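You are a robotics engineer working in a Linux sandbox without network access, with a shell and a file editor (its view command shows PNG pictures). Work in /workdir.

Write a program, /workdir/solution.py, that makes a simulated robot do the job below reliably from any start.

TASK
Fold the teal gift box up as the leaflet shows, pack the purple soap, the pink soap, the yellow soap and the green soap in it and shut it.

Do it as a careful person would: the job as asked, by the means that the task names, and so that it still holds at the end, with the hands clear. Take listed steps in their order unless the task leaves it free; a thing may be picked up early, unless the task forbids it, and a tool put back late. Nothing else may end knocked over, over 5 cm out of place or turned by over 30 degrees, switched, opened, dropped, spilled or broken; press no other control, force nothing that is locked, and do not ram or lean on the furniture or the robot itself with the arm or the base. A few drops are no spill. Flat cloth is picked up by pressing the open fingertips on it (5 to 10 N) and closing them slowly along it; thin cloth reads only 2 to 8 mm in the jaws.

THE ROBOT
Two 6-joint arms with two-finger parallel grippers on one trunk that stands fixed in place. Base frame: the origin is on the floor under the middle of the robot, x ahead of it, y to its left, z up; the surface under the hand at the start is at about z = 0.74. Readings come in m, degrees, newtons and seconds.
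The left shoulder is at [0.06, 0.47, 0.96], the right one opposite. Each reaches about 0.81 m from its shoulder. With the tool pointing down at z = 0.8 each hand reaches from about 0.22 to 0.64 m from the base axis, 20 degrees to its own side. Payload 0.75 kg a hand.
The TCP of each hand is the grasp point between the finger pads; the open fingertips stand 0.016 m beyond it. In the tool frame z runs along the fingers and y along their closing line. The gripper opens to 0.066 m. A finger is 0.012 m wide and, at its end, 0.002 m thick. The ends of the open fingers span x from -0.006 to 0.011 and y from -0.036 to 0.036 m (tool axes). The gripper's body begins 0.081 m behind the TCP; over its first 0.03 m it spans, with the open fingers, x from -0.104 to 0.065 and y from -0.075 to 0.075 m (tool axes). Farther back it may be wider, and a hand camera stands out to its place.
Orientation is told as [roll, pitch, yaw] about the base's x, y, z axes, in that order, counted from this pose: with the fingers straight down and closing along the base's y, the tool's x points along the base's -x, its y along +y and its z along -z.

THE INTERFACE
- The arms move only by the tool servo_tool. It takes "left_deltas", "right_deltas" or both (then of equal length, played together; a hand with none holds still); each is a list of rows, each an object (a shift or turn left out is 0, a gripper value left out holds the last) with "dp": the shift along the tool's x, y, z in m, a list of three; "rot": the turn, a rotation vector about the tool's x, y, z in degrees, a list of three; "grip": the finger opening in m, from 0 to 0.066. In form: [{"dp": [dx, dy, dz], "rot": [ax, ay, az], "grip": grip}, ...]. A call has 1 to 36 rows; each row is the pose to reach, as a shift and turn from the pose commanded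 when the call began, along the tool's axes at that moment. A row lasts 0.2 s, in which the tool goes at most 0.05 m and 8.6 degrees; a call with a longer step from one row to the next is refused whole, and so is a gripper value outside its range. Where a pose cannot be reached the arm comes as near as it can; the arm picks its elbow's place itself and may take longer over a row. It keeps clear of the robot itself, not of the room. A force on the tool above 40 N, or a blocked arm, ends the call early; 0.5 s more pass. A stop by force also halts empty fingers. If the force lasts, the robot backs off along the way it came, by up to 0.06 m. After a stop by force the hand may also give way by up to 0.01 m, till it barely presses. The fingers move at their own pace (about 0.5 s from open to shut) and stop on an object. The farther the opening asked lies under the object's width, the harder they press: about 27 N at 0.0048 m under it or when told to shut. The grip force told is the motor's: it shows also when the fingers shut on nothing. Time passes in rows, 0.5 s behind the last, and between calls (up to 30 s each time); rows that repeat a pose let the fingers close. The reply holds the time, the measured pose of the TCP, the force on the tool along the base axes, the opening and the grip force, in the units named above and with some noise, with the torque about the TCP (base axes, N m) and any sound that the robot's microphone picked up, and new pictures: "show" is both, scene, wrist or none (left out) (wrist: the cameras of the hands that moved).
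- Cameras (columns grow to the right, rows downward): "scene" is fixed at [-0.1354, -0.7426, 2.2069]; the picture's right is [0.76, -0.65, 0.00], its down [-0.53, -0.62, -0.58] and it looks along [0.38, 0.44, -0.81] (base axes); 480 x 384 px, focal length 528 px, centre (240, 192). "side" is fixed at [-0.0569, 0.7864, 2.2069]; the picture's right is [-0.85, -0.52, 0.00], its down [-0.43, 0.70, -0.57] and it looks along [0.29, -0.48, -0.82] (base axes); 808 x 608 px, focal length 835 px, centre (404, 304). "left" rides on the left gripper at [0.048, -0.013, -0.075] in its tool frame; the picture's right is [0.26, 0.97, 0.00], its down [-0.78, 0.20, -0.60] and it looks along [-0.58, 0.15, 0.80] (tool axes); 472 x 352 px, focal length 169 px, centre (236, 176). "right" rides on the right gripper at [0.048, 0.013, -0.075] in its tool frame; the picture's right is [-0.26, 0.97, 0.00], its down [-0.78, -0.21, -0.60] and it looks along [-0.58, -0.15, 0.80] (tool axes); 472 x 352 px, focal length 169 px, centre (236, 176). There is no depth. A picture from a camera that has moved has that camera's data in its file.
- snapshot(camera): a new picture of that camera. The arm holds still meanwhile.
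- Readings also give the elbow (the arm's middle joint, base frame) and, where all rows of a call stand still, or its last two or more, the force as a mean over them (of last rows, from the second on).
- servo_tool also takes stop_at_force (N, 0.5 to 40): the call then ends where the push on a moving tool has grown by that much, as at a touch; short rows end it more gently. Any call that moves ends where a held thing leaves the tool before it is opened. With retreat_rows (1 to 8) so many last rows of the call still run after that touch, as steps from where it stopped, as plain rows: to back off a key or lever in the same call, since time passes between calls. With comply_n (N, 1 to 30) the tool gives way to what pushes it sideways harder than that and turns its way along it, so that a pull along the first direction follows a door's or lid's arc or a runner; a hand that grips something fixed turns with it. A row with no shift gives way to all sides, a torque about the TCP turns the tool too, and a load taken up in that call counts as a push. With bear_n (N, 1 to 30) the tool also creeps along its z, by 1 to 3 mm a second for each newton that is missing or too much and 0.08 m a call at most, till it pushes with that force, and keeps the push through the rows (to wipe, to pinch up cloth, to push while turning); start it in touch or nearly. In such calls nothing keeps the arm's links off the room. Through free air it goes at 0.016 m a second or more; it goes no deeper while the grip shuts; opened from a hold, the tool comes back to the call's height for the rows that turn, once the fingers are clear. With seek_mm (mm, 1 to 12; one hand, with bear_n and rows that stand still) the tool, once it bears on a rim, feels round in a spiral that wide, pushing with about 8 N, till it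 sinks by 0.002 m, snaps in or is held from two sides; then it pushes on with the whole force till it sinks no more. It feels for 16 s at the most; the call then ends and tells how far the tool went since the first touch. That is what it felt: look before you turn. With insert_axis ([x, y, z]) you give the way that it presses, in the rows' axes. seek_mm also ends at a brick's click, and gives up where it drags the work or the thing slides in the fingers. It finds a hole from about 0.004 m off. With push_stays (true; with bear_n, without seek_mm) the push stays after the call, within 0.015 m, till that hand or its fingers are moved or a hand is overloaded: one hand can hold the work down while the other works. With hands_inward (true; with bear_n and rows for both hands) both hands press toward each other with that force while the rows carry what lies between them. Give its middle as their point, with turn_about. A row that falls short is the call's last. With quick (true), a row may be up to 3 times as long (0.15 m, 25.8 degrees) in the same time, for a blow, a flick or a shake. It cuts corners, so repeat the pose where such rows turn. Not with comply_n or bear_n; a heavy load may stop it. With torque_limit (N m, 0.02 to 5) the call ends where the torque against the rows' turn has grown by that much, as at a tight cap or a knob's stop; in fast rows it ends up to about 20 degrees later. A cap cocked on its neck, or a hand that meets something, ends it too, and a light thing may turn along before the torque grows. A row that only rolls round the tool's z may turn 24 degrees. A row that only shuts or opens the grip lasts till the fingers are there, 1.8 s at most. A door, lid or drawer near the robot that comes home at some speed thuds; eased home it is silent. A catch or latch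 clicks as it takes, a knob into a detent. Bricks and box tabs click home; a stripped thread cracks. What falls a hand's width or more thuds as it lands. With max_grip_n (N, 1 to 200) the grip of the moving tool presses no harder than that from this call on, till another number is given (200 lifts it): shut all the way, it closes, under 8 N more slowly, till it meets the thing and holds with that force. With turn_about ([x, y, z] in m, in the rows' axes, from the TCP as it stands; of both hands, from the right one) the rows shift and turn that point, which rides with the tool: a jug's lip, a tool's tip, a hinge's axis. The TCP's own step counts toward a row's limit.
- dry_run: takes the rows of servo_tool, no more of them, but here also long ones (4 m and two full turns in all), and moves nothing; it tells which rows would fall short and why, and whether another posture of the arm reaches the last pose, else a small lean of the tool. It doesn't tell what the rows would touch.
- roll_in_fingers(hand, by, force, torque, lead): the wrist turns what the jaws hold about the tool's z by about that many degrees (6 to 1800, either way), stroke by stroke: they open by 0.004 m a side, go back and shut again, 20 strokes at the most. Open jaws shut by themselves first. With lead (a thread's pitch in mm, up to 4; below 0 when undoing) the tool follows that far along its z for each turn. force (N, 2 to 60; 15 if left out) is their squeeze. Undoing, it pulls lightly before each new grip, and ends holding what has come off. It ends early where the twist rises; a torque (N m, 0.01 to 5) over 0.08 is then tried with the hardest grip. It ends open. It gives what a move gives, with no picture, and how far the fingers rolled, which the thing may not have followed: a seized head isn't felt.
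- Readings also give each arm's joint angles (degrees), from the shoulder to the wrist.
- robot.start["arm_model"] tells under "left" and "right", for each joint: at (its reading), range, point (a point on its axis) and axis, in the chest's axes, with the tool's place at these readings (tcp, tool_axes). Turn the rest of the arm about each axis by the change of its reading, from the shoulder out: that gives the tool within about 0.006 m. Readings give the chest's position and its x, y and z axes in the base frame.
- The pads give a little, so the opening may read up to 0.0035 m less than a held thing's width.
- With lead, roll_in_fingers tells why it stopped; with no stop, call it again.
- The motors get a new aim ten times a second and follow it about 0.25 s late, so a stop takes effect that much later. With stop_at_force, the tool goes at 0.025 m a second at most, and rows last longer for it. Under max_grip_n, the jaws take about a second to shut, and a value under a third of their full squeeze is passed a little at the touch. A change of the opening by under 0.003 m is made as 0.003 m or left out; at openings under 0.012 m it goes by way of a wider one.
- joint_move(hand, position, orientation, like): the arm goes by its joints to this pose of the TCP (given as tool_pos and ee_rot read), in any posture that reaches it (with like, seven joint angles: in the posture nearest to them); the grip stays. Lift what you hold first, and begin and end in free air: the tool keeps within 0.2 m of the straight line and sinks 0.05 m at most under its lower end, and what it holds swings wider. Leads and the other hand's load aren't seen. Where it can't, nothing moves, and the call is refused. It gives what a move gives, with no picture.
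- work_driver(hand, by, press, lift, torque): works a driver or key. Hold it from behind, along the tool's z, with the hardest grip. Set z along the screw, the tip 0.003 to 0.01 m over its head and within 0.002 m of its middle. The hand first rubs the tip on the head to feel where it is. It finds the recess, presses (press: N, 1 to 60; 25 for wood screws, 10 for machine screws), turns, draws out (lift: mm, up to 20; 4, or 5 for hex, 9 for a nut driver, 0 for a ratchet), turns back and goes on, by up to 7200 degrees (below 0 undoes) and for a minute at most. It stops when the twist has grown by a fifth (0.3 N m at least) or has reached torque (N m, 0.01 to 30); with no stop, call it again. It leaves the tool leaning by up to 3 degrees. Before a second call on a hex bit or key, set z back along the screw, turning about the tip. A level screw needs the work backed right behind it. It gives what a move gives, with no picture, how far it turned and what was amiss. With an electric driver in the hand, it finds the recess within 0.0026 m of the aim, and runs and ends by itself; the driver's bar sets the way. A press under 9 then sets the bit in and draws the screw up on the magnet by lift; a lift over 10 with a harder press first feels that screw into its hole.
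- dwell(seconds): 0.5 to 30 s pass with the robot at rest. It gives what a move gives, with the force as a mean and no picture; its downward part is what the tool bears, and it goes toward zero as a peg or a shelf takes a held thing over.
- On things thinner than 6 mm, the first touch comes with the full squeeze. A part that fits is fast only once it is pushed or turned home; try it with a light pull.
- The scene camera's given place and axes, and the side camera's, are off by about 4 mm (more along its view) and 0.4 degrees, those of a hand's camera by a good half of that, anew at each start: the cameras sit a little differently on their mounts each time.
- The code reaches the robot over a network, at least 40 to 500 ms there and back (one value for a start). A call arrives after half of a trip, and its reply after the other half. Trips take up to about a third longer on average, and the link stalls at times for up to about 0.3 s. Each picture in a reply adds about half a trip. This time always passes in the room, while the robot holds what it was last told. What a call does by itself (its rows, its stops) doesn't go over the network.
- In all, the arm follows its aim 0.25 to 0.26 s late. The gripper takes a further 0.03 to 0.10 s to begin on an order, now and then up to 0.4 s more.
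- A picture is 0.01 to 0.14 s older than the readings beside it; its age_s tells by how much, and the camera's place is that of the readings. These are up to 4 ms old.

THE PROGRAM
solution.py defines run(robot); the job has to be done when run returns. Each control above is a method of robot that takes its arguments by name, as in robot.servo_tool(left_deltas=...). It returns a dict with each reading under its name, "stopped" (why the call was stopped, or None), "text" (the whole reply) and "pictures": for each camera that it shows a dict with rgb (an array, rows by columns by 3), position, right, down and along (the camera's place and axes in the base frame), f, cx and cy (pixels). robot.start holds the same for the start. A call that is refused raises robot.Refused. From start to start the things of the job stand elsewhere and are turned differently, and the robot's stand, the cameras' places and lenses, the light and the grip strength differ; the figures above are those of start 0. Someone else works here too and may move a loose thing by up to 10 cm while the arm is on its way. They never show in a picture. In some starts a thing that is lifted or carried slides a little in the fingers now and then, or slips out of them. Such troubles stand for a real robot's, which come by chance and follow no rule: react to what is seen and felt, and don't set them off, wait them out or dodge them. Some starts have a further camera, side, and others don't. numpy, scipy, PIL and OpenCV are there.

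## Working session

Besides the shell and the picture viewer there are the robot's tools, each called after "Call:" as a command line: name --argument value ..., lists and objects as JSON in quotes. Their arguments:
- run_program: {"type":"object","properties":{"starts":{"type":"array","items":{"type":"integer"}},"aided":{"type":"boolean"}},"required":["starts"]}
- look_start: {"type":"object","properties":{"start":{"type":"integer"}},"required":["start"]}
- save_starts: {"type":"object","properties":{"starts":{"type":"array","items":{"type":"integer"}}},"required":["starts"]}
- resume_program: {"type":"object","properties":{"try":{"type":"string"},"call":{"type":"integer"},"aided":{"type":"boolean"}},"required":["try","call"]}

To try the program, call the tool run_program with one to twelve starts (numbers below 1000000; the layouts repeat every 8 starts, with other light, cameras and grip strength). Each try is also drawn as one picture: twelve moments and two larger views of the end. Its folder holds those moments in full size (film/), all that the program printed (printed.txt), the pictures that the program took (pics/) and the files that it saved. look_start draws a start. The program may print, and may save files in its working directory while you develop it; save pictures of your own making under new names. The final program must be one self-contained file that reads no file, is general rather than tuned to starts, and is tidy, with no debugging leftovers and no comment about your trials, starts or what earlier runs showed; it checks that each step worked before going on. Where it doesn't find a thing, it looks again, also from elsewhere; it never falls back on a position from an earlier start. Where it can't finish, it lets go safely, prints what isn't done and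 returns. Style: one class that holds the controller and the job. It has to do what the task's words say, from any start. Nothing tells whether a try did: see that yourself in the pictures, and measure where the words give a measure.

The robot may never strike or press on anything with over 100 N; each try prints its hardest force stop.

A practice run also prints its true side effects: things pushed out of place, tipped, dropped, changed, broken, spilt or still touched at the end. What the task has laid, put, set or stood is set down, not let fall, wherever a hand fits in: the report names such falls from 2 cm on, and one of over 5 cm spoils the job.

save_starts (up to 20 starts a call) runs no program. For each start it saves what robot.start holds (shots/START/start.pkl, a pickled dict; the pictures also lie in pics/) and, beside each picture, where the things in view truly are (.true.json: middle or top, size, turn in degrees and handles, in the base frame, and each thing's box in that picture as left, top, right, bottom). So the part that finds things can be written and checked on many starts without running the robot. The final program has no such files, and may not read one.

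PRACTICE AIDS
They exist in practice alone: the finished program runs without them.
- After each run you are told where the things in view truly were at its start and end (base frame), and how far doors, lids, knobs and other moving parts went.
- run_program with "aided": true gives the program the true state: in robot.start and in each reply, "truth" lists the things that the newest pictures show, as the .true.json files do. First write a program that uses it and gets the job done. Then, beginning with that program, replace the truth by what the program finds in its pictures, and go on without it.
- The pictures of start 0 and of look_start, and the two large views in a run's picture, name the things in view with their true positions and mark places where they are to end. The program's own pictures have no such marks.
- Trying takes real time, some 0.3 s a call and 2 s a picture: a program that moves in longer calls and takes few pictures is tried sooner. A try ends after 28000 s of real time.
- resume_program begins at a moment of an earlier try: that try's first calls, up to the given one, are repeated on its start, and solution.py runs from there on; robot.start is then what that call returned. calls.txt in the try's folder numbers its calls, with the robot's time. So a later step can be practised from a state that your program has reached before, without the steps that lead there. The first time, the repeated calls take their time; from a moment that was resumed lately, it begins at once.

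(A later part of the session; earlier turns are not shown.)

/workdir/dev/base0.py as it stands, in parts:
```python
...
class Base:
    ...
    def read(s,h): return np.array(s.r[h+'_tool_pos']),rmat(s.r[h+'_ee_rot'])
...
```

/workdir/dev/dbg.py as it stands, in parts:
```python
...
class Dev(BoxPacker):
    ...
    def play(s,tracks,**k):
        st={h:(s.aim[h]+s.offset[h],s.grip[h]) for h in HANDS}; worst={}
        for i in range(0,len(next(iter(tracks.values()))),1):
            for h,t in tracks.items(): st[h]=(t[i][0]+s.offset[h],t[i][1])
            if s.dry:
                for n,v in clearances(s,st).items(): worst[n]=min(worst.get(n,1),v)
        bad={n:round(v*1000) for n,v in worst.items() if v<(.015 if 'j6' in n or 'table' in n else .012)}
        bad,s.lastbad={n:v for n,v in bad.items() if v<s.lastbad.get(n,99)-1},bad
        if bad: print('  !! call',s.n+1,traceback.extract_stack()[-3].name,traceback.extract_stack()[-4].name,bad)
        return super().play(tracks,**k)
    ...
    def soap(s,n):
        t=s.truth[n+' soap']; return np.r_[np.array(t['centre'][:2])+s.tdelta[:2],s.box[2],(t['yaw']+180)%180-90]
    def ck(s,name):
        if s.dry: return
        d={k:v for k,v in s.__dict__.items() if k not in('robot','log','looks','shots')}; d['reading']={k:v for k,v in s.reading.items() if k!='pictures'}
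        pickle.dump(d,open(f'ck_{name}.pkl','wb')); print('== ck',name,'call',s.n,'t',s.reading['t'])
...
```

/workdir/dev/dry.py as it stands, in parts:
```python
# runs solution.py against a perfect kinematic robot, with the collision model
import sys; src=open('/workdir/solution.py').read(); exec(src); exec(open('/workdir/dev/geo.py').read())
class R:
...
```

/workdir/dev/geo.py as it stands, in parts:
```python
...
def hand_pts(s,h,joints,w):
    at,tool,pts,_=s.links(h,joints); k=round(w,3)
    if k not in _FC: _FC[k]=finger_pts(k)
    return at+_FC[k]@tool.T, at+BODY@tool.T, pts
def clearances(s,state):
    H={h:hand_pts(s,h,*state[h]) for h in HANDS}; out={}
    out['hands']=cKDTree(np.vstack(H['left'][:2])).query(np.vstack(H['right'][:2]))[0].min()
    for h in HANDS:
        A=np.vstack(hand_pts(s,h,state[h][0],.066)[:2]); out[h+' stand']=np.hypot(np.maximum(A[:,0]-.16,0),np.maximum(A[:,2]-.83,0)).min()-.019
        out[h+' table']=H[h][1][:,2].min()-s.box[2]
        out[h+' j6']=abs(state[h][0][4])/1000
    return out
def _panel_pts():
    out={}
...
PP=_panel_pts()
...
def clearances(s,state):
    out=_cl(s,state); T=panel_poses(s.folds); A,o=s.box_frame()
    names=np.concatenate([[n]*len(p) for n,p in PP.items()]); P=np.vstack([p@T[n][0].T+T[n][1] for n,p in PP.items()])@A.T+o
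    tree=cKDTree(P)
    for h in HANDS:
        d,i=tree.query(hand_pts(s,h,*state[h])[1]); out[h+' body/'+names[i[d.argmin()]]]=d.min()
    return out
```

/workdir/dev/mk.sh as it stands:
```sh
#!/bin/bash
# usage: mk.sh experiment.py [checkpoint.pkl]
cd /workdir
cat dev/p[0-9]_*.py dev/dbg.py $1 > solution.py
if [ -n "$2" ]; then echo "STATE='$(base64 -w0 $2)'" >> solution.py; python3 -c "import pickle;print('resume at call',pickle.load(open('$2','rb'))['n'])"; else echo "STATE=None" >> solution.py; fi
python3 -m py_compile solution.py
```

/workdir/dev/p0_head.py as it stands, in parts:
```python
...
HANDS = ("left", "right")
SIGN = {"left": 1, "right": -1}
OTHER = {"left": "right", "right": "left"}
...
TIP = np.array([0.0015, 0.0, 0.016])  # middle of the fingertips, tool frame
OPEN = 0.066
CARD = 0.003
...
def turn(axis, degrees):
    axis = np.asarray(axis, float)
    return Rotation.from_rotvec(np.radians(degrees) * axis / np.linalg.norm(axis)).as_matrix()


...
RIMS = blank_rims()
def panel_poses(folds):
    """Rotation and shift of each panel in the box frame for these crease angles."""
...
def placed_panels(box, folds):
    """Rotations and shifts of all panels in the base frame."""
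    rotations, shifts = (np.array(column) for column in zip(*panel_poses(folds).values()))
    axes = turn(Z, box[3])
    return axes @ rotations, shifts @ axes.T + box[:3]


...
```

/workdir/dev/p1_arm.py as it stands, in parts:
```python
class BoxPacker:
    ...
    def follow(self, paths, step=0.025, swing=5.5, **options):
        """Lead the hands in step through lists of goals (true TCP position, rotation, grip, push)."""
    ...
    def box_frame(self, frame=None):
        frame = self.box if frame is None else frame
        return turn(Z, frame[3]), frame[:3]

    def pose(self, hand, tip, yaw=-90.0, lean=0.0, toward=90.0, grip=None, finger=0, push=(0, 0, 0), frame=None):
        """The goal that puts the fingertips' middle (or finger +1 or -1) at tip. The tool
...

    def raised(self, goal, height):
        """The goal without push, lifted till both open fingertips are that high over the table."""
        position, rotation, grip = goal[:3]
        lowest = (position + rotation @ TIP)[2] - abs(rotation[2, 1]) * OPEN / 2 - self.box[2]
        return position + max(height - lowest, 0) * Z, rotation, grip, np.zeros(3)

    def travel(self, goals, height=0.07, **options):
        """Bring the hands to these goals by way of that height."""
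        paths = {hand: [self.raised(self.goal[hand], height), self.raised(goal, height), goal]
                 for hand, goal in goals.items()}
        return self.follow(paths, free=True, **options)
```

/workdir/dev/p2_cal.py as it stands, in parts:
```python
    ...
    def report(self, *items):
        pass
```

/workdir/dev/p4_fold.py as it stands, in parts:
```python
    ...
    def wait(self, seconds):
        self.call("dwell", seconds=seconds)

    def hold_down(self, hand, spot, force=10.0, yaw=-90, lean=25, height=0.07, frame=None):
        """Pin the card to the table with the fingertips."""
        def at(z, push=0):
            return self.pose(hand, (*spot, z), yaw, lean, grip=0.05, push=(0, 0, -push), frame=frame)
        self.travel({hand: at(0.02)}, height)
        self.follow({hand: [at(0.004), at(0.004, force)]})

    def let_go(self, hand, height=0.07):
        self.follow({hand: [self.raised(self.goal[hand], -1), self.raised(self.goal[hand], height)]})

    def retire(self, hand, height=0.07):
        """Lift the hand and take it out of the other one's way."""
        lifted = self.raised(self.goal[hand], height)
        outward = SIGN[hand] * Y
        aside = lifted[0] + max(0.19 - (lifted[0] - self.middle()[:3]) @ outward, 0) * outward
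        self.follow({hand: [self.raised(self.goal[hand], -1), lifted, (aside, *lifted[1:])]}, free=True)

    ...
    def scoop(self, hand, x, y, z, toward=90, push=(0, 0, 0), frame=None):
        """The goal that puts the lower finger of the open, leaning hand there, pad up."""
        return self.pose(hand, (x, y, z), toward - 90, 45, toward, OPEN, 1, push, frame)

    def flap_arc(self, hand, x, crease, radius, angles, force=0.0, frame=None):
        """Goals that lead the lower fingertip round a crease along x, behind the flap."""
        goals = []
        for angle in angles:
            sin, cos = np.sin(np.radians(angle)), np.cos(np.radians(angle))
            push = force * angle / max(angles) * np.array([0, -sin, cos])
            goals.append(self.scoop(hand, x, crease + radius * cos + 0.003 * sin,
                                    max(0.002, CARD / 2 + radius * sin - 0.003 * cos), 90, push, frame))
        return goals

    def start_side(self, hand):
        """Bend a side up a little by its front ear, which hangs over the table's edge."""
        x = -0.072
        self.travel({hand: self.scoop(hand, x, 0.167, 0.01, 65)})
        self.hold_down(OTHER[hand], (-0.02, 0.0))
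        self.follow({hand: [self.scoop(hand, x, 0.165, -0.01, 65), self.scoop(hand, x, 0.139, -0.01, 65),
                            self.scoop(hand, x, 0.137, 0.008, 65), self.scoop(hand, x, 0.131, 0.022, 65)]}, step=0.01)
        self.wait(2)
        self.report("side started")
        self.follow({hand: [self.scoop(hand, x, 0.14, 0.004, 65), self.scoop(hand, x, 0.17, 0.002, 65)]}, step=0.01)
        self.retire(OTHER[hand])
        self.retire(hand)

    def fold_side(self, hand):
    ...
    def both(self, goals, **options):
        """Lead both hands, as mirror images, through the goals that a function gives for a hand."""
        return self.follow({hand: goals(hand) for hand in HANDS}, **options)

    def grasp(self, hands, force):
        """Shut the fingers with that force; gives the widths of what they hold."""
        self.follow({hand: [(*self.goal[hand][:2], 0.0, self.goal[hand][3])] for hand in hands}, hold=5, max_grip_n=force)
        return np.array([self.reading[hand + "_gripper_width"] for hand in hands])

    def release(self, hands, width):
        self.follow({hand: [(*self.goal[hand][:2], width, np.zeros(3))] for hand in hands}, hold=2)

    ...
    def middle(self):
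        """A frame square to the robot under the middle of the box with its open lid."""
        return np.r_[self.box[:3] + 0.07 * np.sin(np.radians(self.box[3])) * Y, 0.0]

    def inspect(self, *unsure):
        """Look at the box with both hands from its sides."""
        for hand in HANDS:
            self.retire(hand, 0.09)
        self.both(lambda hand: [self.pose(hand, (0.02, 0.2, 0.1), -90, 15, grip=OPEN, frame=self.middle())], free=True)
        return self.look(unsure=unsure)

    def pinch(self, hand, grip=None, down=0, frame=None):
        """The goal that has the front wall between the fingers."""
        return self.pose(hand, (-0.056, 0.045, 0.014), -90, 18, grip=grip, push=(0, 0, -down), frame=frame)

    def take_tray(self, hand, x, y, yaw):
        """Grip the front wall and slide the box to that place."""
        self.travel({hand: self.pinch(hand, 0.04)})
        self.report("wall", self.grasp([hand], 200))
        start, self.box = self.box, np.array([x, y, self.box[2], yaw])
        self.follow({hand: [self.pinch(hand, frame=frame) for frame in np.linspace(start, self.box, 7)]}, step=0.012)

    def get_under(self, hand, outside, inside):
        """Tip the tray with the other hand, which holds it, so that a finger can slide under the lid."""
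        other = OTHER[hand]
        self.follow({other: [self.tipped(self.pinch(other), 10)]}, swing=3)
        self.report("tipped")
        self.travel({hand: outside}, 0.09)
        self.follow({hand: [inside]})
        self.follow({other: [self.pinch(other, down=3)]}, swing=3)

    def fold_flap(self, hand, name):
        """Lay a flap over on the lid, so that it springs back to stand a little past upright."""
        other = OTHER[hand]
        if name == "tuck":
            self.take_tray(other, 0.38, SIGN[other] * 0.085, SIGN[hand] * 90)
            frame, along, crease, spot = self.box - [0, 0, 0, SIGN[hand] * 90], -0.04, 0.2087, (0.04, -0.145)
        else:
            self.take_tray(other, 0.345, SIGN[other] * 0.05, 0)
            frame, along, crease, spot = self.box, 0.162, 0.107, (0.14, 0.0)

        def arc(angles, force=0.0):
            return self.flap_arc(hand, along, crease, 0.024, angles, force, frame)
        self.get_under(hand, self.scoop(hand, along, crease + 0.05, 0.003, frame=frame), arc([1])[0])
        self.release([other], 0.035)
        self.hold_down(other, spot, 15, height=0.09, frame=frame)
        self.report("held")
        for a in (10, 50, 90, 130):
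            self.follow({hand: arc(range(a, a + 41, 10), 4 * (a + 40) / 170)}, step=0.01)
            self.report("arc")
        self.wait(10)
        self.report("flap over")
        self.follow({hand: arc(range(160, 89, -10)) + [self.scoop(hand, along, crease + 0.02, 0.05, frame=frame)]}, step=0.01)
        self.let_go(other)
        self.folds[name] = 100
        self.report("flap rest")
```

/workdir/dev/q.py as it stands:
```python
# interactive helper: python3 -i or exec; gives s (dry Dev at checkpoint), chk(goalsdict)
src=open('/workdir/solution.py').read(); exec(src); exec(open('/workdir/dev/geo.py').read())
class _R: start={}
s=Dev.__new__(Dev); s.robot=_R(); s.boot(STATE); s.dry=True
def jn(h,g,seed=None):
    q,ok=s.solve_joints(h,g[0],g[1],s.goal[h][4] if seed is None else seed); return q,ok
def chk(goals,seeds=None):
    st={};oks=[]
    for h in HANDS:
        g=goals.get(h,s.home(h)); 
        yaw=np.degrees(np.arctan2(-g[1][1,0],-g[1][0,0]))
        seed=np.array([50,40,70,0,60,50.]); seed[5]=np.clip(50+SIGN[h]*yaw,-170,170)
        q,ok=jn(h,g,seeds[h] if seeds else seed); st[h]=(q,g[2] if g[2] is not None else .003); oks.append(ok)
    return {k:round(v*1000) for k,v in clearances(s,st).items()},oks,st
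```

Call:
resume_program --try "043_start5" --call 125 --aided true

```text
start 5: the program ran to its end; ended at 658 s after 73 calls; force stops 0; side effects: none; picture: runs/047_start5/film.png
truly, at the start (base frame, m): teal gift box middle [0.403, 0.03, 0.741], turned -87.0 degrees; purple soap middle [0.4, 0.305, 0.749], turned -98.0 degrees; teal gift box inside top [0.404, 0.03, 0.743], turned -87.0 degrees; pink soap middle [0.583, 0.272, 0.749], turned -66.0 degrees; yellow soap middle [0.308, -0.215, 0.749], turned -73.0 degrees; green soap middle [0.587, -0.198, 0.749], turned -85.0 degrees; teal gift box right front ear middle [0.329, -0.106, 0.741], turned to 0.0 degrees (shut 90.0, open 0.0); teal gift box right side middle [0.41, -0.102, 0.741], turned to 0.0 degrees (shut 90.0, open 0.0); teal gift box left side middle [0.395, 0.162, 0.741], turned to 0.0 degrees (shut 90.0, open 0.0); teal gift box left front ear middle [0.314, 0.157, 0.741], turned to 0.0 degrees (shut 90.0, open 0.0); teal gift box front wall middle [0.323, 0.025, 0.741], turned to -0.0 degrees (shut 90.0, open 0.0); teal gift box wall top middle [0.299, 0.024, 0.741], turned to -0.0 degrees (shut 90.0, open 0.0); teal gift box left back ear middle [0.474, 0.166, 0.741], turned to 0.0 degrees (shut 90.0, open 0.0); teal gift box right back ear middle [0.489, -0.097, 0.741], turned to 0.0 degrees (shut 90.0, open 0.0); teal gift box inner wall middle [0.276, 0.023, 0.741], turned to -0.0 degrees (shut 90.0, open 0.0); teal gift box back wall middle [0.482, 0.034, 0.741], turned to -0.0 degrees (shut 90.0, open 0.0)
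truly, at the end (base frame, m): teal gift box middle [0.351, -0.045, 0.742], turned -90.0 degrees; purple soap middle [0.4, 0.305, 0.749], turned -98.0 degrees; teal gift box inside top [0.353, -0.045, 0.743], turned -90.0 degrees; pink soap middle [0.583, 0.272, 0.749], turned -66.0 degrees; yellow soap middle [0.358, -0.292, 0.749], turned -89.0 degrees; green soap middle [0.587, -0.198, 0.749], turned -85.0 degrees; teal gift box right side middle [0.352, -0.157, 0.762], turned to 89.6 degrees (shut 90.0, open 0.0); teal gift box left side middle [0.35, 0.066, 0.762], turned to 89.6 degrees (shut 90.0, open 0.0); teal gift box left back ear middle [0.408, 0.044, 0.762], turned to 85.4 degrees (shut 90.0, open 0.0); teal gift box right back ear middle [0.41, -0.133, 0.762], turned to 85.6 degrees (shut 90.0, open 0.0); teal gift box left lid wing middle [0.507, 0.06, 0.756], turned to 99.9 degrees (shut 90.0, open 0.0); teal gift box right lid wing middle [0.509, -0.15, 0.756], turned to 95.5 degrees (shut 90.0, open 0.0); teal gift box wall top middle [0.295, -0.046, 0.783], turned to 86.4 degrees (shut 90.0, open 0.0); teal gift box inner wall middle [0.299, -0.046, 0.763], turned to 92.5 degrees (shut 90.0, open 0.0); teal gift box front wall middle [0.292, -0.046, 0.762], turned to 89.3 degrees (shut 90.0, open 0.0); teal gift box back wall middle [0.431, -0.045, 0.742], turned to -0.0 degrees (shut 90.0, open 0.0)
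truly, parts that move: teal gift box right front ear turns from 90 (shut) to 0 (open) degrees: 0 at the start, 0 to 0 on the way, 0 at the end; teal gift box right side turns from 90 (shut) to 0 (open) degrees: 0 at the start, 0 to 89.7 on the way, 89.6 at the end; teal gift box left side turns from 90 (shut) to 0 (open) degrees: 0 at the start, 0 to 89.7 on the way, 89.6 at the end; teal gift box left front ear turns from 90 (shut) to 0 (open) degrees: 0 at the start, 0 to 0 on the way, 0 at the end; teal gift box front wall turns from 90 (shut) to 0 (open) degrees: -0 at the start, -0 to 90.3 on the way, 89.3 at the end; teal gift box wall top turns from 90 (shut) to 0 (open) degrees: -0 at the start, -0 to 92.4 on the way, 86.4 at the end; teal gift box left back ear turns from 90 (shut) to 0 (open) degrees: 0 at the start, 0 to 85.5 on the way, 85.4 at the end; teal gift box right back ear turns from 90 (shut) to 0 (open) degrees: 0 at the start, 0 to 85.7 on the way, 85.6 at the end
[0.388, 0.093, 0.742], -90.0, 0) | err L [0 0 1] R [ 3 -6 -1] Ft -0.1 -2.4
145 arc | tuck=102 | ([0.388, 0.093, 0.742], -90.0, 0) | err L [0 0 1] R [ 4 -6  1] Ft -0.1 -2.5
146 arc | tuck=150 | ([0.388, 0.093, 0.742], -90.0, 0) | err L [0 0 1] R [ 7 -5  3] Ft -0.1 -1.7
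147 flap over | tuck=154 | ([0.388, 0.093, 0.742], -90.0, 0) | err L [0 0 1] R [ 7 -4  2] Ft -0.1 -1.5
149 flap rest | tuck=92 | ([0.388, 0.091, 0.742], -90.0, 0) | err L [ 0  1 -4] R [-1 -1  3] Ft -0.1 0.4
154 look lr n 557 moved [2.5 2.2 0.3] err [-1.2  1.7  0.2] tuck=93~2(91.6) back=-1~0(-0.0) 0.4s
== ck tuck call 154 t 519.0
156 wall [0.0085]
158 tipped | inner=91 | ([0.35, 0.056, 0.753], 0.0, 10) | err L [2 0 1] R [1 0 4] Ft -0.5 -0.3
164 held | rw=22 | ([0.347, 0.056, 0.742], -1.0, 0) | err L [ 0  0 -1] R [-1  2  1] Ft 0.2 0.2
165 arc | rw=30 | ([0.347, 0.056, 0.742], -1.0, 0) | err L [ 0  0 -1] R [-1 -5 -8] Ft 0.1 -1.2
166 arc | rw=76 | ([0.347, 0.057, 0.742], 0.0, 0) | err L [ 1  1 -2] R [-1 -3  0] Ft 0.0 -1.7
167 arc | rw=119 | ([0.347, 0.057, 0.742], 0.0, 0) | err L [ 1  1 -2] R [0 0 3] Ft 0.0 -1.7
168 arc | rw=157 | ([0.347, 0.057, 0.742], 0.0, 0) | err L [ 1  1 -2] R [0 2 4] Ft 0.0 -0.3
169 flap over | rw=160 | ([0.347, 0.057, 0.742], 0.0, 0) | err L [ 1  1 -2] R [0 2 3] Ft 0.0 -0.2
171 flap rest | rw=96 top=88 | ([0.348, 0.056, 0.742], 0.0, 0) | err L [ 0  2 -3] R [-1 -1  0] Ft -0.0 0.1
176 look lr n 510 moved [-2.1  0.6 -0.8] err [-0.4 -0.3  0. ] right wing=101~2(95.5) back=0~0(-0.1) 0.4s
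== ck wing call 176 t 589.2
178 wall [0.0085]
180 tipped | inner=92 | ([0.349, -0.045, 0.752], 0.0, 10) | err L [-1  0  1] R [ 1 -1  1] Ft -0.5 0.1
186 held | lw=16 | ([0.351, -0.045, 0.742], 1.0, 0) | err L [-1 -1 -2] R [ 2 -1  0] Ft 0.1 0.1
187 arc | lw=29 | ([0.351, -0.045, 0.742], 1.0, 0) | err L [ -2   3 -11] R [ 1 -1  0] Ft -1.0 0.2
188 arc | lw=62 | ([0.351, -0.045, 0.742], 0.0, 0) | err L [ 0  6 -8] R [ 2 -2  0] Ft -2.4 0.1
189 arc | lw=119 | ([0.351, -0.045, 0.742], 0.0, 0) | err L [ 0  1 -1] R [ 2 -2  0] Ft -2.0 0.0
190 arc | lw=163 | ([0.351, -0.045, 0.742], 0.0, 0) | err L [0 0 0] R [ 2 -2  0] Ft -0.6 0.1
191 flap over | lw=167 | ([0.351, -0.045, 0.742], 0.0, 0) | err L [ 0 -1 -1] R [ 2 -2  0] Ft -0.5 0.1
193 flap rest | lw=100 top=86 | ([0.351, -0.045, 0.742], 0.0, 0) | err L [-2  1 -2] R [ 1 -2 -1] Ft 0.2 -0.1
198 look lr n 485 moved [ 0.6 -0.4  0.2] err [-0.7  0.4  0.1] left wing=101~3(99.9) right wing=100~3(95.5) tuck=90~2(91.6) back=-0~1(-0.0) 0.4s
== ck flaps call 198 t 656.8
```

```bash
cd /workdir
python3 - <<'E'
import json,glob,numpy as np,pickle
for n in range(8):
    T={}
    for f in glob.glob(f'shots/{n}/pics/*.true.json'):
        d=json.load(open(f)); d=d if isinstance(d,list) else d.get('things',d)
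        for t in d: T[t['name']]=t
    b=T['teal gift box']
    out=[]
    for c in('purple','pink','yellow','green'):
        t=T.get(c+' soap')
        if not t: out.append(c+' ?'); continue
        x,y,_=t['centre']; d=np.hypot(x-.06,abs(y)-.47); out.append('%s(%.2f,%.2f) psi %d d %.3f'%(c[:2],x,y,(t['yaw']+180)%180-90,d))
    print(n,b['centre'][:2],b['yaw']+90,out,[k for k in T if 'soap' not in k and 'teal' not in k])
st=pickle.load(open('shots/0/start.pkl','rb')); print(st['arm_model']['left']['range'])
E
```

```text
0 [0.388, -0.002] -11.0 ['pu(0.40,0.27) psi 44 d 0.398', 'pi(0.60,0.18) psi 30 d 0.614', 'ye(0.40,-0.28) psi 22 d 0.383', 'gr(0.51,-0.23) psi -17 d 0.506'] []
1 [0.38, 0.002] -4.0 ['pu(0.30,0.28) psi 5 d 0.309', 'pi(0.57,0.21) psi -4 d 0.578', 'ye(0.31,-0.22) psi -9 d 0.352', 'gr(0.55,-0.21) psi 41 d 0.552'] []
2 [0.395, 0.04] 1.0 ['pu(0.43,0.26) psi -34 d 0.423', 'pi(0.59,0.27) psi 25 d 0.563', 'ye(0.30,-0.19) psi -40 d 0.372', 'gr(0.48,-0.22) psi 22 d 0.485'] []
3 [0.385, -0.019] -5.0 ['pu(0.33,0.29) psi 24 d 0.327', 'pi(0.51,0.28) psi -44 d 0.485', 'ye(0.30,-0.25) psi -14 d 0.327', 'gr(0.41,-0.24) psi 32 d 0.425'] []
4 [0.387, 0.028] 31.0 ['pu(0.43,0.32) psi 7 d 0.402', 'pi(0.55,0.32) psi -13 d 0.515', 'ye(0.51,-0.17) psi -22 d 0.540', 'gr(0.60,-0.26) psi 36 d 0.581'] []
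5 [0.403, 0.03] 3.0 ['pu(0.40,0.30) psi -8 d 0.378', 'pi(0.58,0.27) psi 24 d 0.559', 'ye(0.31,-0.21) psi 17 d 0.356', 'gr(0.59,-0.20) psi 5 d 0.593'] []
6 [0.401, 0.014] -3.0 ['pu(0.38,0.23) psi 18 d 0.399', 'pi(0.56,0.28) psi 24 d 0.533', 'ye(0.47,-0.23) psi 2 d 0.471', 'gr(0.62,-0.27) psi -5 d 0.590'] []
7 [0.402, -0.002] 6.0 ['pu(0.44,0.20) psi 15 d 0.467', 'pi(0.61,0.29) psi -33 d 0.581', 'ye(0.38,-0.27) psi -5 d 0.375', 'gr(0.56,-0.22) psi 25 d 0.560'] []
[[-175.0, 175.0], [-104.0, 70.0], [0.0, 0.0], [2.0, 178.0], [-175.0, 175.0], [-105.0, 126.0], [-175.0, 175.0]]
```

```bash
cd /workdir; python3 - <<'E'
p='dev/p4_fold.py'; t=open(p).read()
t=t.replace('''        for a in (10, 50, 90, 130):
            self.follow({hand: arc(range(a, a + 41, 10), 4 * (a + 40) / 170)}, step=0.01)
            self.report("arc")
''','''        self.follow({hand: arc(range(10, 171, 10), 3.5) + arc([175], 9)}, step=0.01)
''')
t=t.replace("push = force * angle / max(angles) * np.array([0, -sin, cos])","push = force * np.array([0, -sin, cos])")
t+='''
    def raise_back(self, hand):
        """Lift the lid from its side till the back wall stands against the ears."""
        def at(angle, y=0.088):
            rotation, shift = panel_poses({"back": angle})["back"]
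            tip = rotation @ [0.15, y, -0.013] + shift
            position, axes = self.scoop(hand, *tip[:2], max(tip[2], 0.003))[:2]
            finger = position + axes @ (TIP + SIGN[hand] * OPEN / 2 * Y)
            swing = turn(self.box_frame()[0][:, 1], -0.6 * angle)
            return finger + swing @ (position - finger), swing @ axes, OPEN, np.zeros(3)
        other = OTHER[hand]
        self.take_tray(other, 0.345, 0, 0)
        self.get_under(hand, at(0, 0.12), at(0))
        self.follow({other: [self.pinch(other, down=6)]})
        for a in (10, 40, 70):
            self.follow({hand: [at(angle) for angle in range(a, a + 21, 10)]}, step=0.012)
            self.report("back")
        self.wait(10)
        self.report("back up")
        self.follow({hand: [at(angle) for angle in range(80, 39, -10)] + [at(40, 0.125)]}, step=0.012)
        self.release([other], 0.035)
        self.folds["back"] = 53
        self.report("back rest")
'''
open(p,'w').write(t)
E
cat > dev/e19.py <<'E'
def main(s):
    s.raise_back('right'); s.inspect('back','lid'); s.ck('back')
E
dev/mk.sh dev/e19.py runs/047_start5/ck_flaps.pkl; python3 dev/dry.py
cat > /tmp/a.py <<'E'
exec(open('/workdir/dev/q.py').read())
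s.box=np.array([.345,0,s.box[2],0]); hand='right'
for k in (.5,.6,.8):
  for angle in range(0,91,15):
    rotation, shift = panel_poses({"back": angle})["back"]
    tip = rotation @ [0.15, .088, -0.013] + shift
    position, axes = s.scoop(hand, *tip[:2], max(tip[2], 0.003))[:2]
    finger = position + axes @ (TIP + SIGN[hand] * OPEN / 2 * Y)
    swing = turn(s.box_frame()[0][:, 1], -k * angle)
    s.folds['back']=angle
    g=(finger + swing @ (position - finger), swing @ axes, OPEN)
    c,ok,st=chk({'right':g,'left':s.pinch('left',.008)},seeds=None if angle==0 else {h:st[h][0] for h in HANDS})
    T=panel_poses(s.folds); A,o=s.box_frame()
    F=hand_pts(s,hand,*st[hand])[0]
    d={n:round(1000*cKDTree((PP[n]@T[n][0].T+T[n][1])@A.T+o).query(F)[0].min()) for n in('tuck','lid','right wing','right side')}
    print(k,angle,ok,st[hand][0].round(),{n:v for n,v in c.items() if v<30},d)
E
python3 /tmp/a.py
```

```text
resume at call 198
Traceback (most recent call last):
  File "<string>", line 1003, in run
  File "<string>", line 1007, in main
  File "<string>", line 908, in raise_back
  File "<string>", line 367, in follow
Trouble: the right hand cannot reach [ 0.392 -0.076  0.855]

dry: calls 208 time 26
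0.5 0 [True, True] [ 30.  50.  78.  61.  44. -13.] {} {'tuck': 47, 'lid': 2, 'right wing': 2, 'right side': 80}
0.5 15 [True, True] [ 31.  47.  84.  67.  37. -24.] {} {'tuck': 43, 'lid': 2, 'right wing': 2, 'right side': 77}
0.5 30 [True, True] [ 33.  41.  92.  74.  31. -35.] {} {'tuck': 35, 'lid': 1, 'right wing': 1, 'right side': 70}
0.5 45 [True, True] [ 36.  35. 100.  88.  25. -51.] {'right j6': 25} {'tuck': 26, 'lid': 2, 'right wing': 2, 'right side': 64}
0.5 60 [True, True] [ 39.  30. 107. 110.  21. -76.] {'right j6': 21} {'tuck': 16, 'lid': 2, 'right wing': 2, 'right side': 58}
0.5 75 [True, True] [  42.   27.  115.  140.   21. -108.] {'right j6': 21} {'tuck': 7, 'lid': 0, 'right wing': 0, 'right side': 51}
0.5 90 [True, True] [  47.   25.  122.  165.   27. -135.] {'right j6': 27, 'left body/left wing': 8} {'tuck': 2, 'lid': 2, 'right wing': 2, 'right side': 48}
0.6 0 [True, True] [ 30.  50.  78.  61.  44. -13.] {} {'tuck': 47, 'lid': 2, 'right wing': 2, 'right side': 80}
0.6 15 [True, True] [ 32.  46.  86.  69.  36. -26.] {} {'tuck': 43, 'lid': 2, 'right wing': 3, 'right side': 76}
0.6 30 [True, True] [ 34.  40.  94.  80.  28. -42.] {'right j6': 28} {'tuck': 38, 'lid': 1, 'right wing': 1, 'right side': 69}
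0.6 45 [True, True] [ 37.  35. 102. 100.  22. -66.] {'right j6': 22} {'tuck': 31, 'lid': 1, 'right wing': 1, 'right side': 62}
0.6 60 [True, True] [  40.   30.  110.  131.   21. -100.] {'right j6': 21} {'tuck': 24, 'lid': 2, 'right wing': 2, 'right side': 56}
0.6 75 [True, True] [  44.   27.  118.  159.   26. -131.] {'right j6': 26} {'tuck': 16, 'lid': 2, 'right wing': 2, 'right side': 50}
0.6 90 [True, False] [  49.   27.  124.  177.   37. -151.] {'left body/left wing': 8} {'tuck': 9, 'lid': 1, 'right wing': 1, 'right side': 47}
0.8 0 [True, True] [ 30.  50.  78.  61.  44. -13.] {} {'tuck': 47, 'lid': 2, 'right wing': 2, 'right side': 80}
0.8 15 [True, True] [ 32.  45.  88.  73.  33. -32.] {} {'tuck': 45, 'lid': 2, 'right wing': 2, 'right side': 74}
0.8 30 [True, True] [ 35.  39.  98.  94.  25. -59.] {'right j6': 25} {'tuck': 43, 'lid': 2, 'right wing': 3, 'right side': 65}
0.8 45 [True, True] [  39.   34.  107.  130.   22. -100.] {'right j6': 22} {'tuck': 42, 'lid': 1, 'right wing': 2, 'right side': 57}
0.8 60 [True, True] [  43.   32.  115.  161.   30. -136.] {} {'tuck': 38, 'lid': 1, 'right wing': 1, 'right side': 50}
0.8 75 [True, False] [  48.   32.  122.  178.   43. -157.] {} {'tuck': 35, 'lid': 1, 'right wing': 1, 'right side': 46}
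0.8 90 [True, False] [  53.   35.  126.  187.   58. -170.] {'left body/left wing': 8, 'right body/right side': 19} {'tuck': 31, 'lid': 1, 'right wing': 1, 'right side': 43}
```

```bash
cd /workdir; python3 - <<'E'
p='dev/p4_fold.py'; t=open(p).read()
t=t[:t.index('    def raise_back')]
t+='''    def sideways(self):
        """The frame of the box that stands with its lid to the right, square to the robot."""
        return self.box + [0, 0, 0, 90]

    def raise_back(self):
        """Lift the lid by its end till the back wall stands against the ears."""
        def arc(angles):
            return self.flap_arc("right", 0, 0.0592, 0.128, angles, 0.8, self.sideways())
        self.take_tray("left", 0.38, 0.085, -90)
        self.get_under("right", *(self.scoop("right", 0, y, 0.008, frame=self.sideways()) for y in (0.222, 0.187)))
        self.release(["left"], 0.035)
        self.hold_down("left", (0, 0.015), 12, lean=15, frame=self.sideways())
        for a in (10, 40, 70):
            self.follow({"right": arc(range(a, a + 21, 10))}, step=0.012)
            self.report("back")
        self.wait(10)
        self.report("back up")
        self.follow({"right": arc(range(80, 39, -10)) + [self.scoop("right", 0, 0.21, 0.1, frame=self.sideways())]}, step=0.012)
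        self.folds["back"] = 53
        self.report("back rest")

    def shut_lid(self):
        def push(back, lid, force=1.0):
            rotation, shift = panel_poses({"back": back, "lid": lid})["lid"]
            x, _, z = rotation @ [0.192, 0, -0.002] + shift
            normal = rotation[:, 2]
            return self.pose("right", (0, x, z), -90, 50 - lid / 3, grip=0, push=(0, force * normal[0], force * normal[2]), frame=self.sideways())

        def stop(gap):
            return self.pose("left", (0, 0.063 + gap, 0.03), -90, 45, grip=0.05, frame=self.sideways())
        self.take_tray("left", 0.38, 0.03, -90)
        self.release(["left"], 0.035)
        self.travel({"left": stop(0.012)})
        self.follow({"left": [stop(0)]})
        self.travel({"right": push(35, 0, 0)}, 0.18)
        self.report("behind")
        for goal in ((60, 0), (75, 0), (90, 0), (90, 15), (90, 30), (90, 45), (90, 60), (90, 70), (90, 80), (90, 90), (90, 90, 8), (90, 90, 16)):
            self.follow({"right": [push(*goal)]}, step=0.008)
            self.report("lid %s" % (goal,))
        self.follow({"left": [stop(0.02)]})
        self.let_go("right", 0.1)
        self.folds.update(back=90, lid=90)
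        self.report("shut")

    def pack_soap(self, hand, soap, slot):
        def at(frame, z, grip=None):
            return self.pose(hand, (0, 0, z), 0, lean, 180, grip, frame=frame)
        lean = 15
        self.travel({hand: at(soap, 0.03, 0.06)})
        self.follow({hand: [at(soap, 0.007)]}, step=0.01)
        self.report("soap", self.grasp([hand], 15))
        axes, origin = self.box_frame()
        beside, place = (np.r_[origin + axes @ [0.004, SIGN[hand] * y, CARD], self.box[3]] for y in (0.15, slot))
        self.follow({hand: [at(soap, 0.017), at(beside, 0.017), at(beside, 0.055), at(place, 0.055)]}, step=0.015)
        self.follow({hand: [at(place, 0.007)]}, step=0.006, hold=2)
        self.release([hand], 0.043)
        self.let_go(hand)
        self.report("packed")
'''
open(p,'w').write(t)
E
cat > dev/e19.py <<'E'
def main(s):
    s.raise_back(); s.inspect('back','lid'); s.ck('back')
    s.take_tray('left',.35,0,0); s.release(['left'],.035); s.inspect('back'); s.ck('ready')
    for n,y in (('purple',.073),('pink',.0245),('yellow',.073),('green',.0245)):
        f=s.soap(n); h='left' if f[1]>0 else 'right'; s.pack_soap(h,f,y); s.retire(h)
        if not s.dry: print(s.truth[n+' soap']['centre'],s.truth[n+' soap']['yaw'],s.truth[n+' soap']['tilt'])
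    s.inspect('back'); s.ck('packed')
    s.shut_lid(); s.inspect('lid'); s.ck('shut')
E
dev/mk.sh dev/e19.py runs/047_start5/ck_flaps.pkl; python3 dev/dry.py
```

```text
resume at call 198
  !! call 211 raise_back main {'hands': 1}
  !! call 219 take_tray main {'left body/left wing': 1}
  !! call 251 pack_soap main {'right body/lid': 4, 'right body/right wing': 2}
  !! call 274 shut_lid main {'hands': 0}
dry: calls 282 time 252
```

```bash
cd /workdir; python3 - <<'E'
p='dev/p1_arm.py'; t=open(p).read()
t=t[:t.index('    def raised(self')]
t+='''    def headroom(self):
        """A height over the table that clears the box."""
        rotations, shifts = placed_panels(np.zeros(4), self.folds)
        return max(((rotations[RIMS[0], 2] * RIMS[1]).sum(1) + shifts[RIMS[0], 2]).max() + 0.028, 0.07)

    def raised(self, goal, height=None):
        """The goal without push, lifted till both open fingertips are that high over the table."""
        position, rotation, grip = goal[:3]
        lowest = (position + rotation @ TIP)[2] - abs(rotation[2, 1]) * OPEN / 2 - self.box[2]
        height = self.headroom() if height is None else height
        return position + max(height - lowest, 0) * Z, rotation, grip, np.zeros(3)

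    def travel(self, goals, height=None, **options):
        """Bring the hands to these goals by way of that height."""
        paths = {hand: [self.raised(self.goal[hand], height), self.raised(goal, height), goal]
                 for hand, goal in goals.items()}
        return self.follow(paths, free=True, **options)
'''
open(p,'w').write(t)
p='dev/p4_fold.py'; t=open(p).read()
t=t.replace("lean=25, height=0.07, frame","lean=25, height=None, frame").replace("def let_go(self, hand, height=0.07)","def let_go(self, hand, height=None)").replace("def retire(self, hand, height=0.07)","def retire(self, hand, height=None)")
t=t.replace("self.retire(hand, 0.09)\n        self.both(lambda hand: [self.pose(hand, (0.02, 0.2, 0.1), -90, 15, grip=OPEN, frame=self.middle())], free=True)","self.retire(hand)\n        self.both(lambda hand: [self.raised(self.pose(hand, (0.02, 0.2, 0.1), -90, 15, grip=OPEN, frame=self.middle()))], free=True)")
t=t.replace("self.travel({hand: outside}, 0.09)","self.travel({hand: outside}, 0.1)")
t=t.replace('self.flap_arc("right", 0, 0.0592','self.flap_arc("right", -0.035, 0.0592').replace('self.scoop("right", 0, ','self.scoop("right", -0.035, ').replace('(0, 0.015), 12, lean=15','(0.04, 0.015), 12, lean=25')
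t=t.replace("50 - lid / 3","50 - lid / 9")
t=t.replace('''        beside, place = (np.r_[origin + axes @ [0.004, SIGN[hand] * y, CARD], self.box[3]] for y in (0.15, slot))
        self.follow({hand: [at(soap, 0.017), at(beside, 0.017), at(beside, 0.055), at(place, 0.055)]}, step=0.015)''','''        wide, beside, place = (np.r_[origin + axes @ [0.004, SIGN[hand] * y, CARD], self.box[3]] for y in (0.21, 0.15, slot))
        self.follow({hand: [at(soap, 0.03), at(wide, 0.03), at(beside, 0.03), at(beside, 0.055), at(place, 0.055)]}, step=0.015)''')
t=t.replace('self.travel({"right": push(35, 0, 0)}, 0.18)','self.travel({"right": push(35, 0, 0)})').replace('self.let_go("right", 0.1)','self.let_go("right", 0.08)')
t=t.replace('''            self.follow({"right": [push(*goal)]}, step=0.008)''','''            self.follow({"right": [push(*goal)]}, step=0.008)
            self.folds.update(back=goal[0], lid=goal[1])''')
open(p,'w').write(t)
p='dev/geo.py'; t=open(p).read()
t=t.replace("def clearances(s,state):\n    out=_cl","def clearances(s,state,free=()):\n    out=_cl")
t=t.replace("    return out\n_cl","    return out\n_cl").replace("out[h+' body/'+names[i[d.argmin()]]]=d.min()\n","out[h+' body/'+names[i[d.argmin()]]]=d.min()\n        if h in free:\n            d,i=tree.query(hand_pts(s,h,*state[h])[0]); out[h+' finger/'+names[i[d.argmin()]]]=d.min()+.007\n")
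open(p,'w').write(t)
p='dev/dbg.py'; t=open(p).read()
t=t.replace("clearances(s,st).items()","clearances(s,st,tracks if k.get('free') and i>2 else ()).items()")
open(p,'w').write(t)
E
dev/mk.sh dev/e19.py runs/047_start5/ck_flaps.pkl; python3 dev/dry.py
```

```text
resume at call 198
  !! call 214 retire inspect {'left finger/base': 8}
  !! call 219 take_tray main {'left body/left wing': 1}
dry: calls 282 time 264
```

Call:
resume_program --try "047_start5" --call 198 --aided true

```text
start 5: the program ran to its end; ended at 927 s after 92 calls; force stops 0; side effects: none; picture: runs/048_start5/film.png
truly, at the start (base frame, m): teal gift box middle [0.403, 0.03, 0.741], turned -87.0 degrees; purple soap middle [0.4, 0.305, 0.749], turned -98.0 degrees; teal gift box inside top [0.404, 0.03, 0.743], turned -87.0 degrees; pink soap middle [0.583, 0.272, 0.749], turned -66.0 degrees; yellow soap middle [0.308, -0.215, 0.749], turned -73.0 degrees; green soap middle [0.587, -0.198, 0.749], turned -85.0 degrees; teal gift box right front ear middle [0.329, -0.106, 0.741], turned to 0.0 degrees (shut 90.0, open 0.0); teal gift box right side middle [0.41, -0.102, 0.741], turned to 0.0 degrees (shut 90.0, open 0.0); teal gift box left side middle [0.395, 0.162, 0.741], turned to 0.0 degrees (shut 90.0, open 0.0); teal gift box left front ear middle [0.314, 0.157, 0.741], turned to 0.0 degrees (shut 90.0, open 0.0); teal gift box front wall middle [0.323, 0.025, 0.741], turned to -0.0 degrees (shut 90.0, open 0.0); teal gift box wall top middle [0.299, 0.024, 0.741], turned to -0.0 degrees (shut 90.0, open 0.0); teal gift box left back ear middle [0.474, 0.166, 0.741], turned to 0.0 degrees (shut 90.0, open 0.0); teal gift box right back ear middle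 [0.489, -0.097, 0.741], turned to 0.0 degrees (shut 90.0, open 0.0); teal gift box inner wall middle [0.276, 0.023, 0.741], turned to -0.0 degrees (shut 90.0, open 0.0); teal gift box back wall middle [0.482, 0.034, 0.741], turned to -0.0 degrees (shut 90.0, open 0.0)
truly, at the end (base frame, m): teal gift box middle [0.383, -0.164, 0.741], turned -170.0 degrees; purple soap middle [0.458, -0.167, 0.752], turned -169.0 degrees; teal gift box inside top [0.383, -0.166, 0.743], turned -170.0 degrees; pink soap middle [0.411, -0.172, 0.752], turned -173.0 degrees; yellow soap middle [0.311, -0.188, 0.752], turned -170.0 degrees; green soap middle [0.361, -0.183, 0.752], turned -171.0 degrees; teal gift box lid middle [0.406, -0.295, 0.801], turned to 7.8 degrees (shut 90.0, open 0.0); teal gift box lid flap middle [0.412, -0.327, 0.852], turned to 74.1 degrees (shut 90.0, open 0.0); teal gift box back wall middle [0.396, -0.239, 0.753], turned to 34.6 degrees (shut 90.0, open 0.0); teal gift box left lid wing middle [0.508, -0.269, 0.814], turned to 99.8 degrees (shut 90.0, open 0.0); teal gift box left back ear middle [0.48, -0.205, 0.762], turned to 85.8 degrees (shut 90.0, open 0.0); teal gift box right lid wing middle [0.301, -0.305, 0.814], turned to 95.4 degrees (shut 90.0, open 0.0); teal gift box right back ear middle [0.306, -0.236, 0.762], turned to 85.9 degrees (shut 90.0, open 0.0); teal gift box wall top middle [0.373, -0.109, 0.783], turned to 82.0 degrees (shut 90.0, open 0.0); teal gift box inner wall middle [0.374, -0.113, 0.763], turned to 96.9 degrees (shut 90.0, open 0.0); teal gift box left side middle [0.493, -0.145, 0.762], turned to 88.6 degrees (shut 90.0, open 0.0)
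truly, parts that move: teal gift box right front ear turns from 90 (shut) to 0 (open) degrees: 0 at the start, 0 to 0 on the way, 0 at the end; teal gift box right side turns from 90 (shut) to 0 (open) degrees: 0 at the start, 0 to 89.7 on the way, 88.5 at the end; teal gift box left side turns from 90 (shut) to 0 (open) degrees: 0 at the start, 0 to 89.7 on the way, 88.6 at the end; teal gift box left front ear turns from 90 (shut) to 0 (open) degrees: 0 at the start, 0 to 0 on the way, 0 at the end; teal gift box front wall turns from 90 (shut) to 0 (open) degrees: -0 at the start, -0 to 90.6 on the way, 89.3 at the end; teal gift box wall top turns from 90 (shut) to 0 (open) degrees: -0 at the start, -0 to 92.4 on the way, 82 at the end; teal gift box left back ear turns from 90 (shut) to 0 (open) degrees: 0 at the start, 0 to 88.9 on the way, 85.8 at the end; teal gift box right back ear turns from 90 (shut) to 0 (open) degrees: 0 at the start, 0 to 86.2 on the way, 85.9 at the end
  0.6] err [ 4.  -1.9 -0. ] back=44~1(42.7) lid=-2~2(0.9) 0.6s
== ck back call 218 t 723.8
220 wall [0.0081]
227 look lr n 536 moved [ 1.1 -1.  -0.7] err [ 4.1 -0.9 -0.1] back=43~0(41.3) 0.4s
== ck ready call 227 t 748.0
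230 soap [0.0352]
234 packed | top=83 | ([0.351, 0.007, 0.741], 0.0, 0) | err L [-1  0  0] R [-2 -1  3] Ft -0.0 0.0
[0.369, 0.08, 0.752] -90.0 0
238 soap [0.0355]
242 packed | back=41 | ([0.351, 0.007, 0.741], 0.0, 0) | err L [0 1 0] R [-2 -1  5] Ft -0.2 0.1
[0.364, 0.03, 0.752] -92.0 0
246 soap [0.0352]
250 packed |  | ([0.35, 0.0, 0.741], 0.0, 0) | err L [-1  0  1] R [0 0 0] Ft 0.4 0.5
[0.362, -0.073, 0.752] -90.0 0
254 soap [0.0352]
258 packed |  | ([0.35, 0.0, 0.741], 0.0, 0) | err L [-1  0  3] R [-1  0 -1] Ft 0.3 0.5
[0.363, -0.023, 0.752] -90.0 0
264 look lr n 521 moved [-1.7 -5.6  0.1] err [ 3.9 -0.8  0. ] back=42~0(40.9) 0.3s
== ck packed call 264 t 864.5
266 wall [0.0081]
271 behind | back=36 inner=97 tuck=105 | ([0.4, 0.044, 0.753], -88.0, 11) | err L [ 7  7 -2] R [  6 -10  -3] Ft -2.0 -2.3
272 lid (60, 0) | back=56 lid=4 | ([0.404, 0.047, 0.749], -87.0, 7) | err L [10 10 -2] R [10 -5 12] Ft -2.8 -2.4
273 lid (75, 0) | back=63 lid=14 | ([0.404, 0.047, 0.746], -87.0, 5) | err L [11 11 -2] R [ 9  0 17] Ft -2.9 -1.6
274 lid (90, 0) | back=40 lid=9 tuck=93 | ([0.405, 0.034, 0.741], -88.0, 0) | err L [-1  1 -2] R [0 4 3] Ft -0.2 0.2
275 lid (90, 15) |  | ([0.405, 0.034, 0.741], -88.0, 0) | err L [-1  1 -2] R [-3  2 -1] Ft -0.2 0.1
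276 lid (90, 30) |  | ([0.405, 0.034, 0.741], -88.0, 0) | err L [ 0  0 -2] R [-3  1 -1] Ft -0.1 0.1
277 lid (90, 45) |  | ([0.405, 0.034, 0.741], -88.0, 0) | err L [ 0  0 -2] R [-2  1 -2] Ft -0.1 0.1
278 lid (90, 60) |  | ([0.405, 0.034, 0.741], -88.0, 0) | err L [ 0  0 -2] R [ 0  0 -2] Ft -0.2 0.0
279 lid (90, 70) |  | ([0.405, 0.034, 0.741], -88.0, 0) | err L [ 0  0 -2] R [ 0  0 -2] Ft -0.2 0.2
280 lid (90, 80) |  | ([0.405, 0.033, 0.741], -88.0, 0) | err L [ 0  0 -2] R [ 1 -2 -3] Ft -0.2 -0.2
281 lid (90, 90) |  | ([0.405, 0.033, 0.741], -88.0, 0) | err L [ 0  0 -2] R [ 2 -2 -3] Ft -0.2 -0.0
282 lid (90, 90, 8) |  | ([0.405, 0.033, 0.741], -88.0, 0) | err L [ 0  0 -2] R [ -1  -5 -14] Ft -0.2 0.0
283 lid (90, 90, 16) |  | ([0.405, 0.033, 0.741], -88.0, 0) | err L [ 0  0 -2] R [ -3  -9 -22] Ft -0.2 0.1
285 shut |  | ([0.405, 0.033, 0.741], -88.0, 0) | err L [-2  0  0] R [ 2 -1 -4] Ft 0.3 0.1
290 look lr n 82 moved [ -31.7 -253.6  -41.7] err [-30.1 -54.3 -51.1] lid=33~1(7.8) 0.5s
== ck shut call 290 t 926.0
```

```bash
cd /workdir; head -14 runs/048_start5/printed.txt
```

```text
200 wall [0.0081]
202 tipped | inner=94 | ([0.382, 0.092, 0.751], -89.0, 9) | err L [-1  0 -1] R [-1 -1  3] Ft 0.2 -0.1
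209 back | back=22 lid=11 | ([0.385, 0.093, 0.741], -89.0, 0) | err L [-1  0  1] R [ 1 -1  0] Ft -0.2 -0.3
210 back | back=51 | ([0.385, 0.093, 0.741], -89.0, 0) | err L [-1  0  1] R [ 0 -1  1] Ft -0.2 -0.4
211 back | back=81 lbe=89 | ([0.385, 0.093, 0.741], -89.0, 0) | err L [-1  0  1] R [ 0 -1  2] Ft -0.2 -0.2
212 back up | lid=9 | ([0.385, 0.093, 0.741], -89.0, 0) | err L [-1  0  1] R [0 0 2] Ft -0.2 -0.2
213 back rest | back=43 lbe=86 lid=1 | ([0.385, 0.093, 0.741], -89.0, 0) | err L [-1  0  1] R [-2  0  1] Ft -0.2 0.1
218 look lr n 504 moved [ 5.1 -0.4  0.6] err [ 4.  -1.9 -0. ] back=44~1(42.7) lid=-2~2(0.9) 0.6s
== ck back call 218 t 723.8
220 wall [0.0081]
227 look lr n 536 moved [ 1.1 -1.  -0.7] err [ 4.1 -0.9 -0.1] back=43~0(41.3) 0.4s
== ck ready call 227 t 748.0
230 soap [0.0352]
234 packed | top=83 | ([0.351, 0.007, 0.741], 0.0, 0) | err L [-1  0  0] R [-2 -1  3] Ft -0.0 0.0
```

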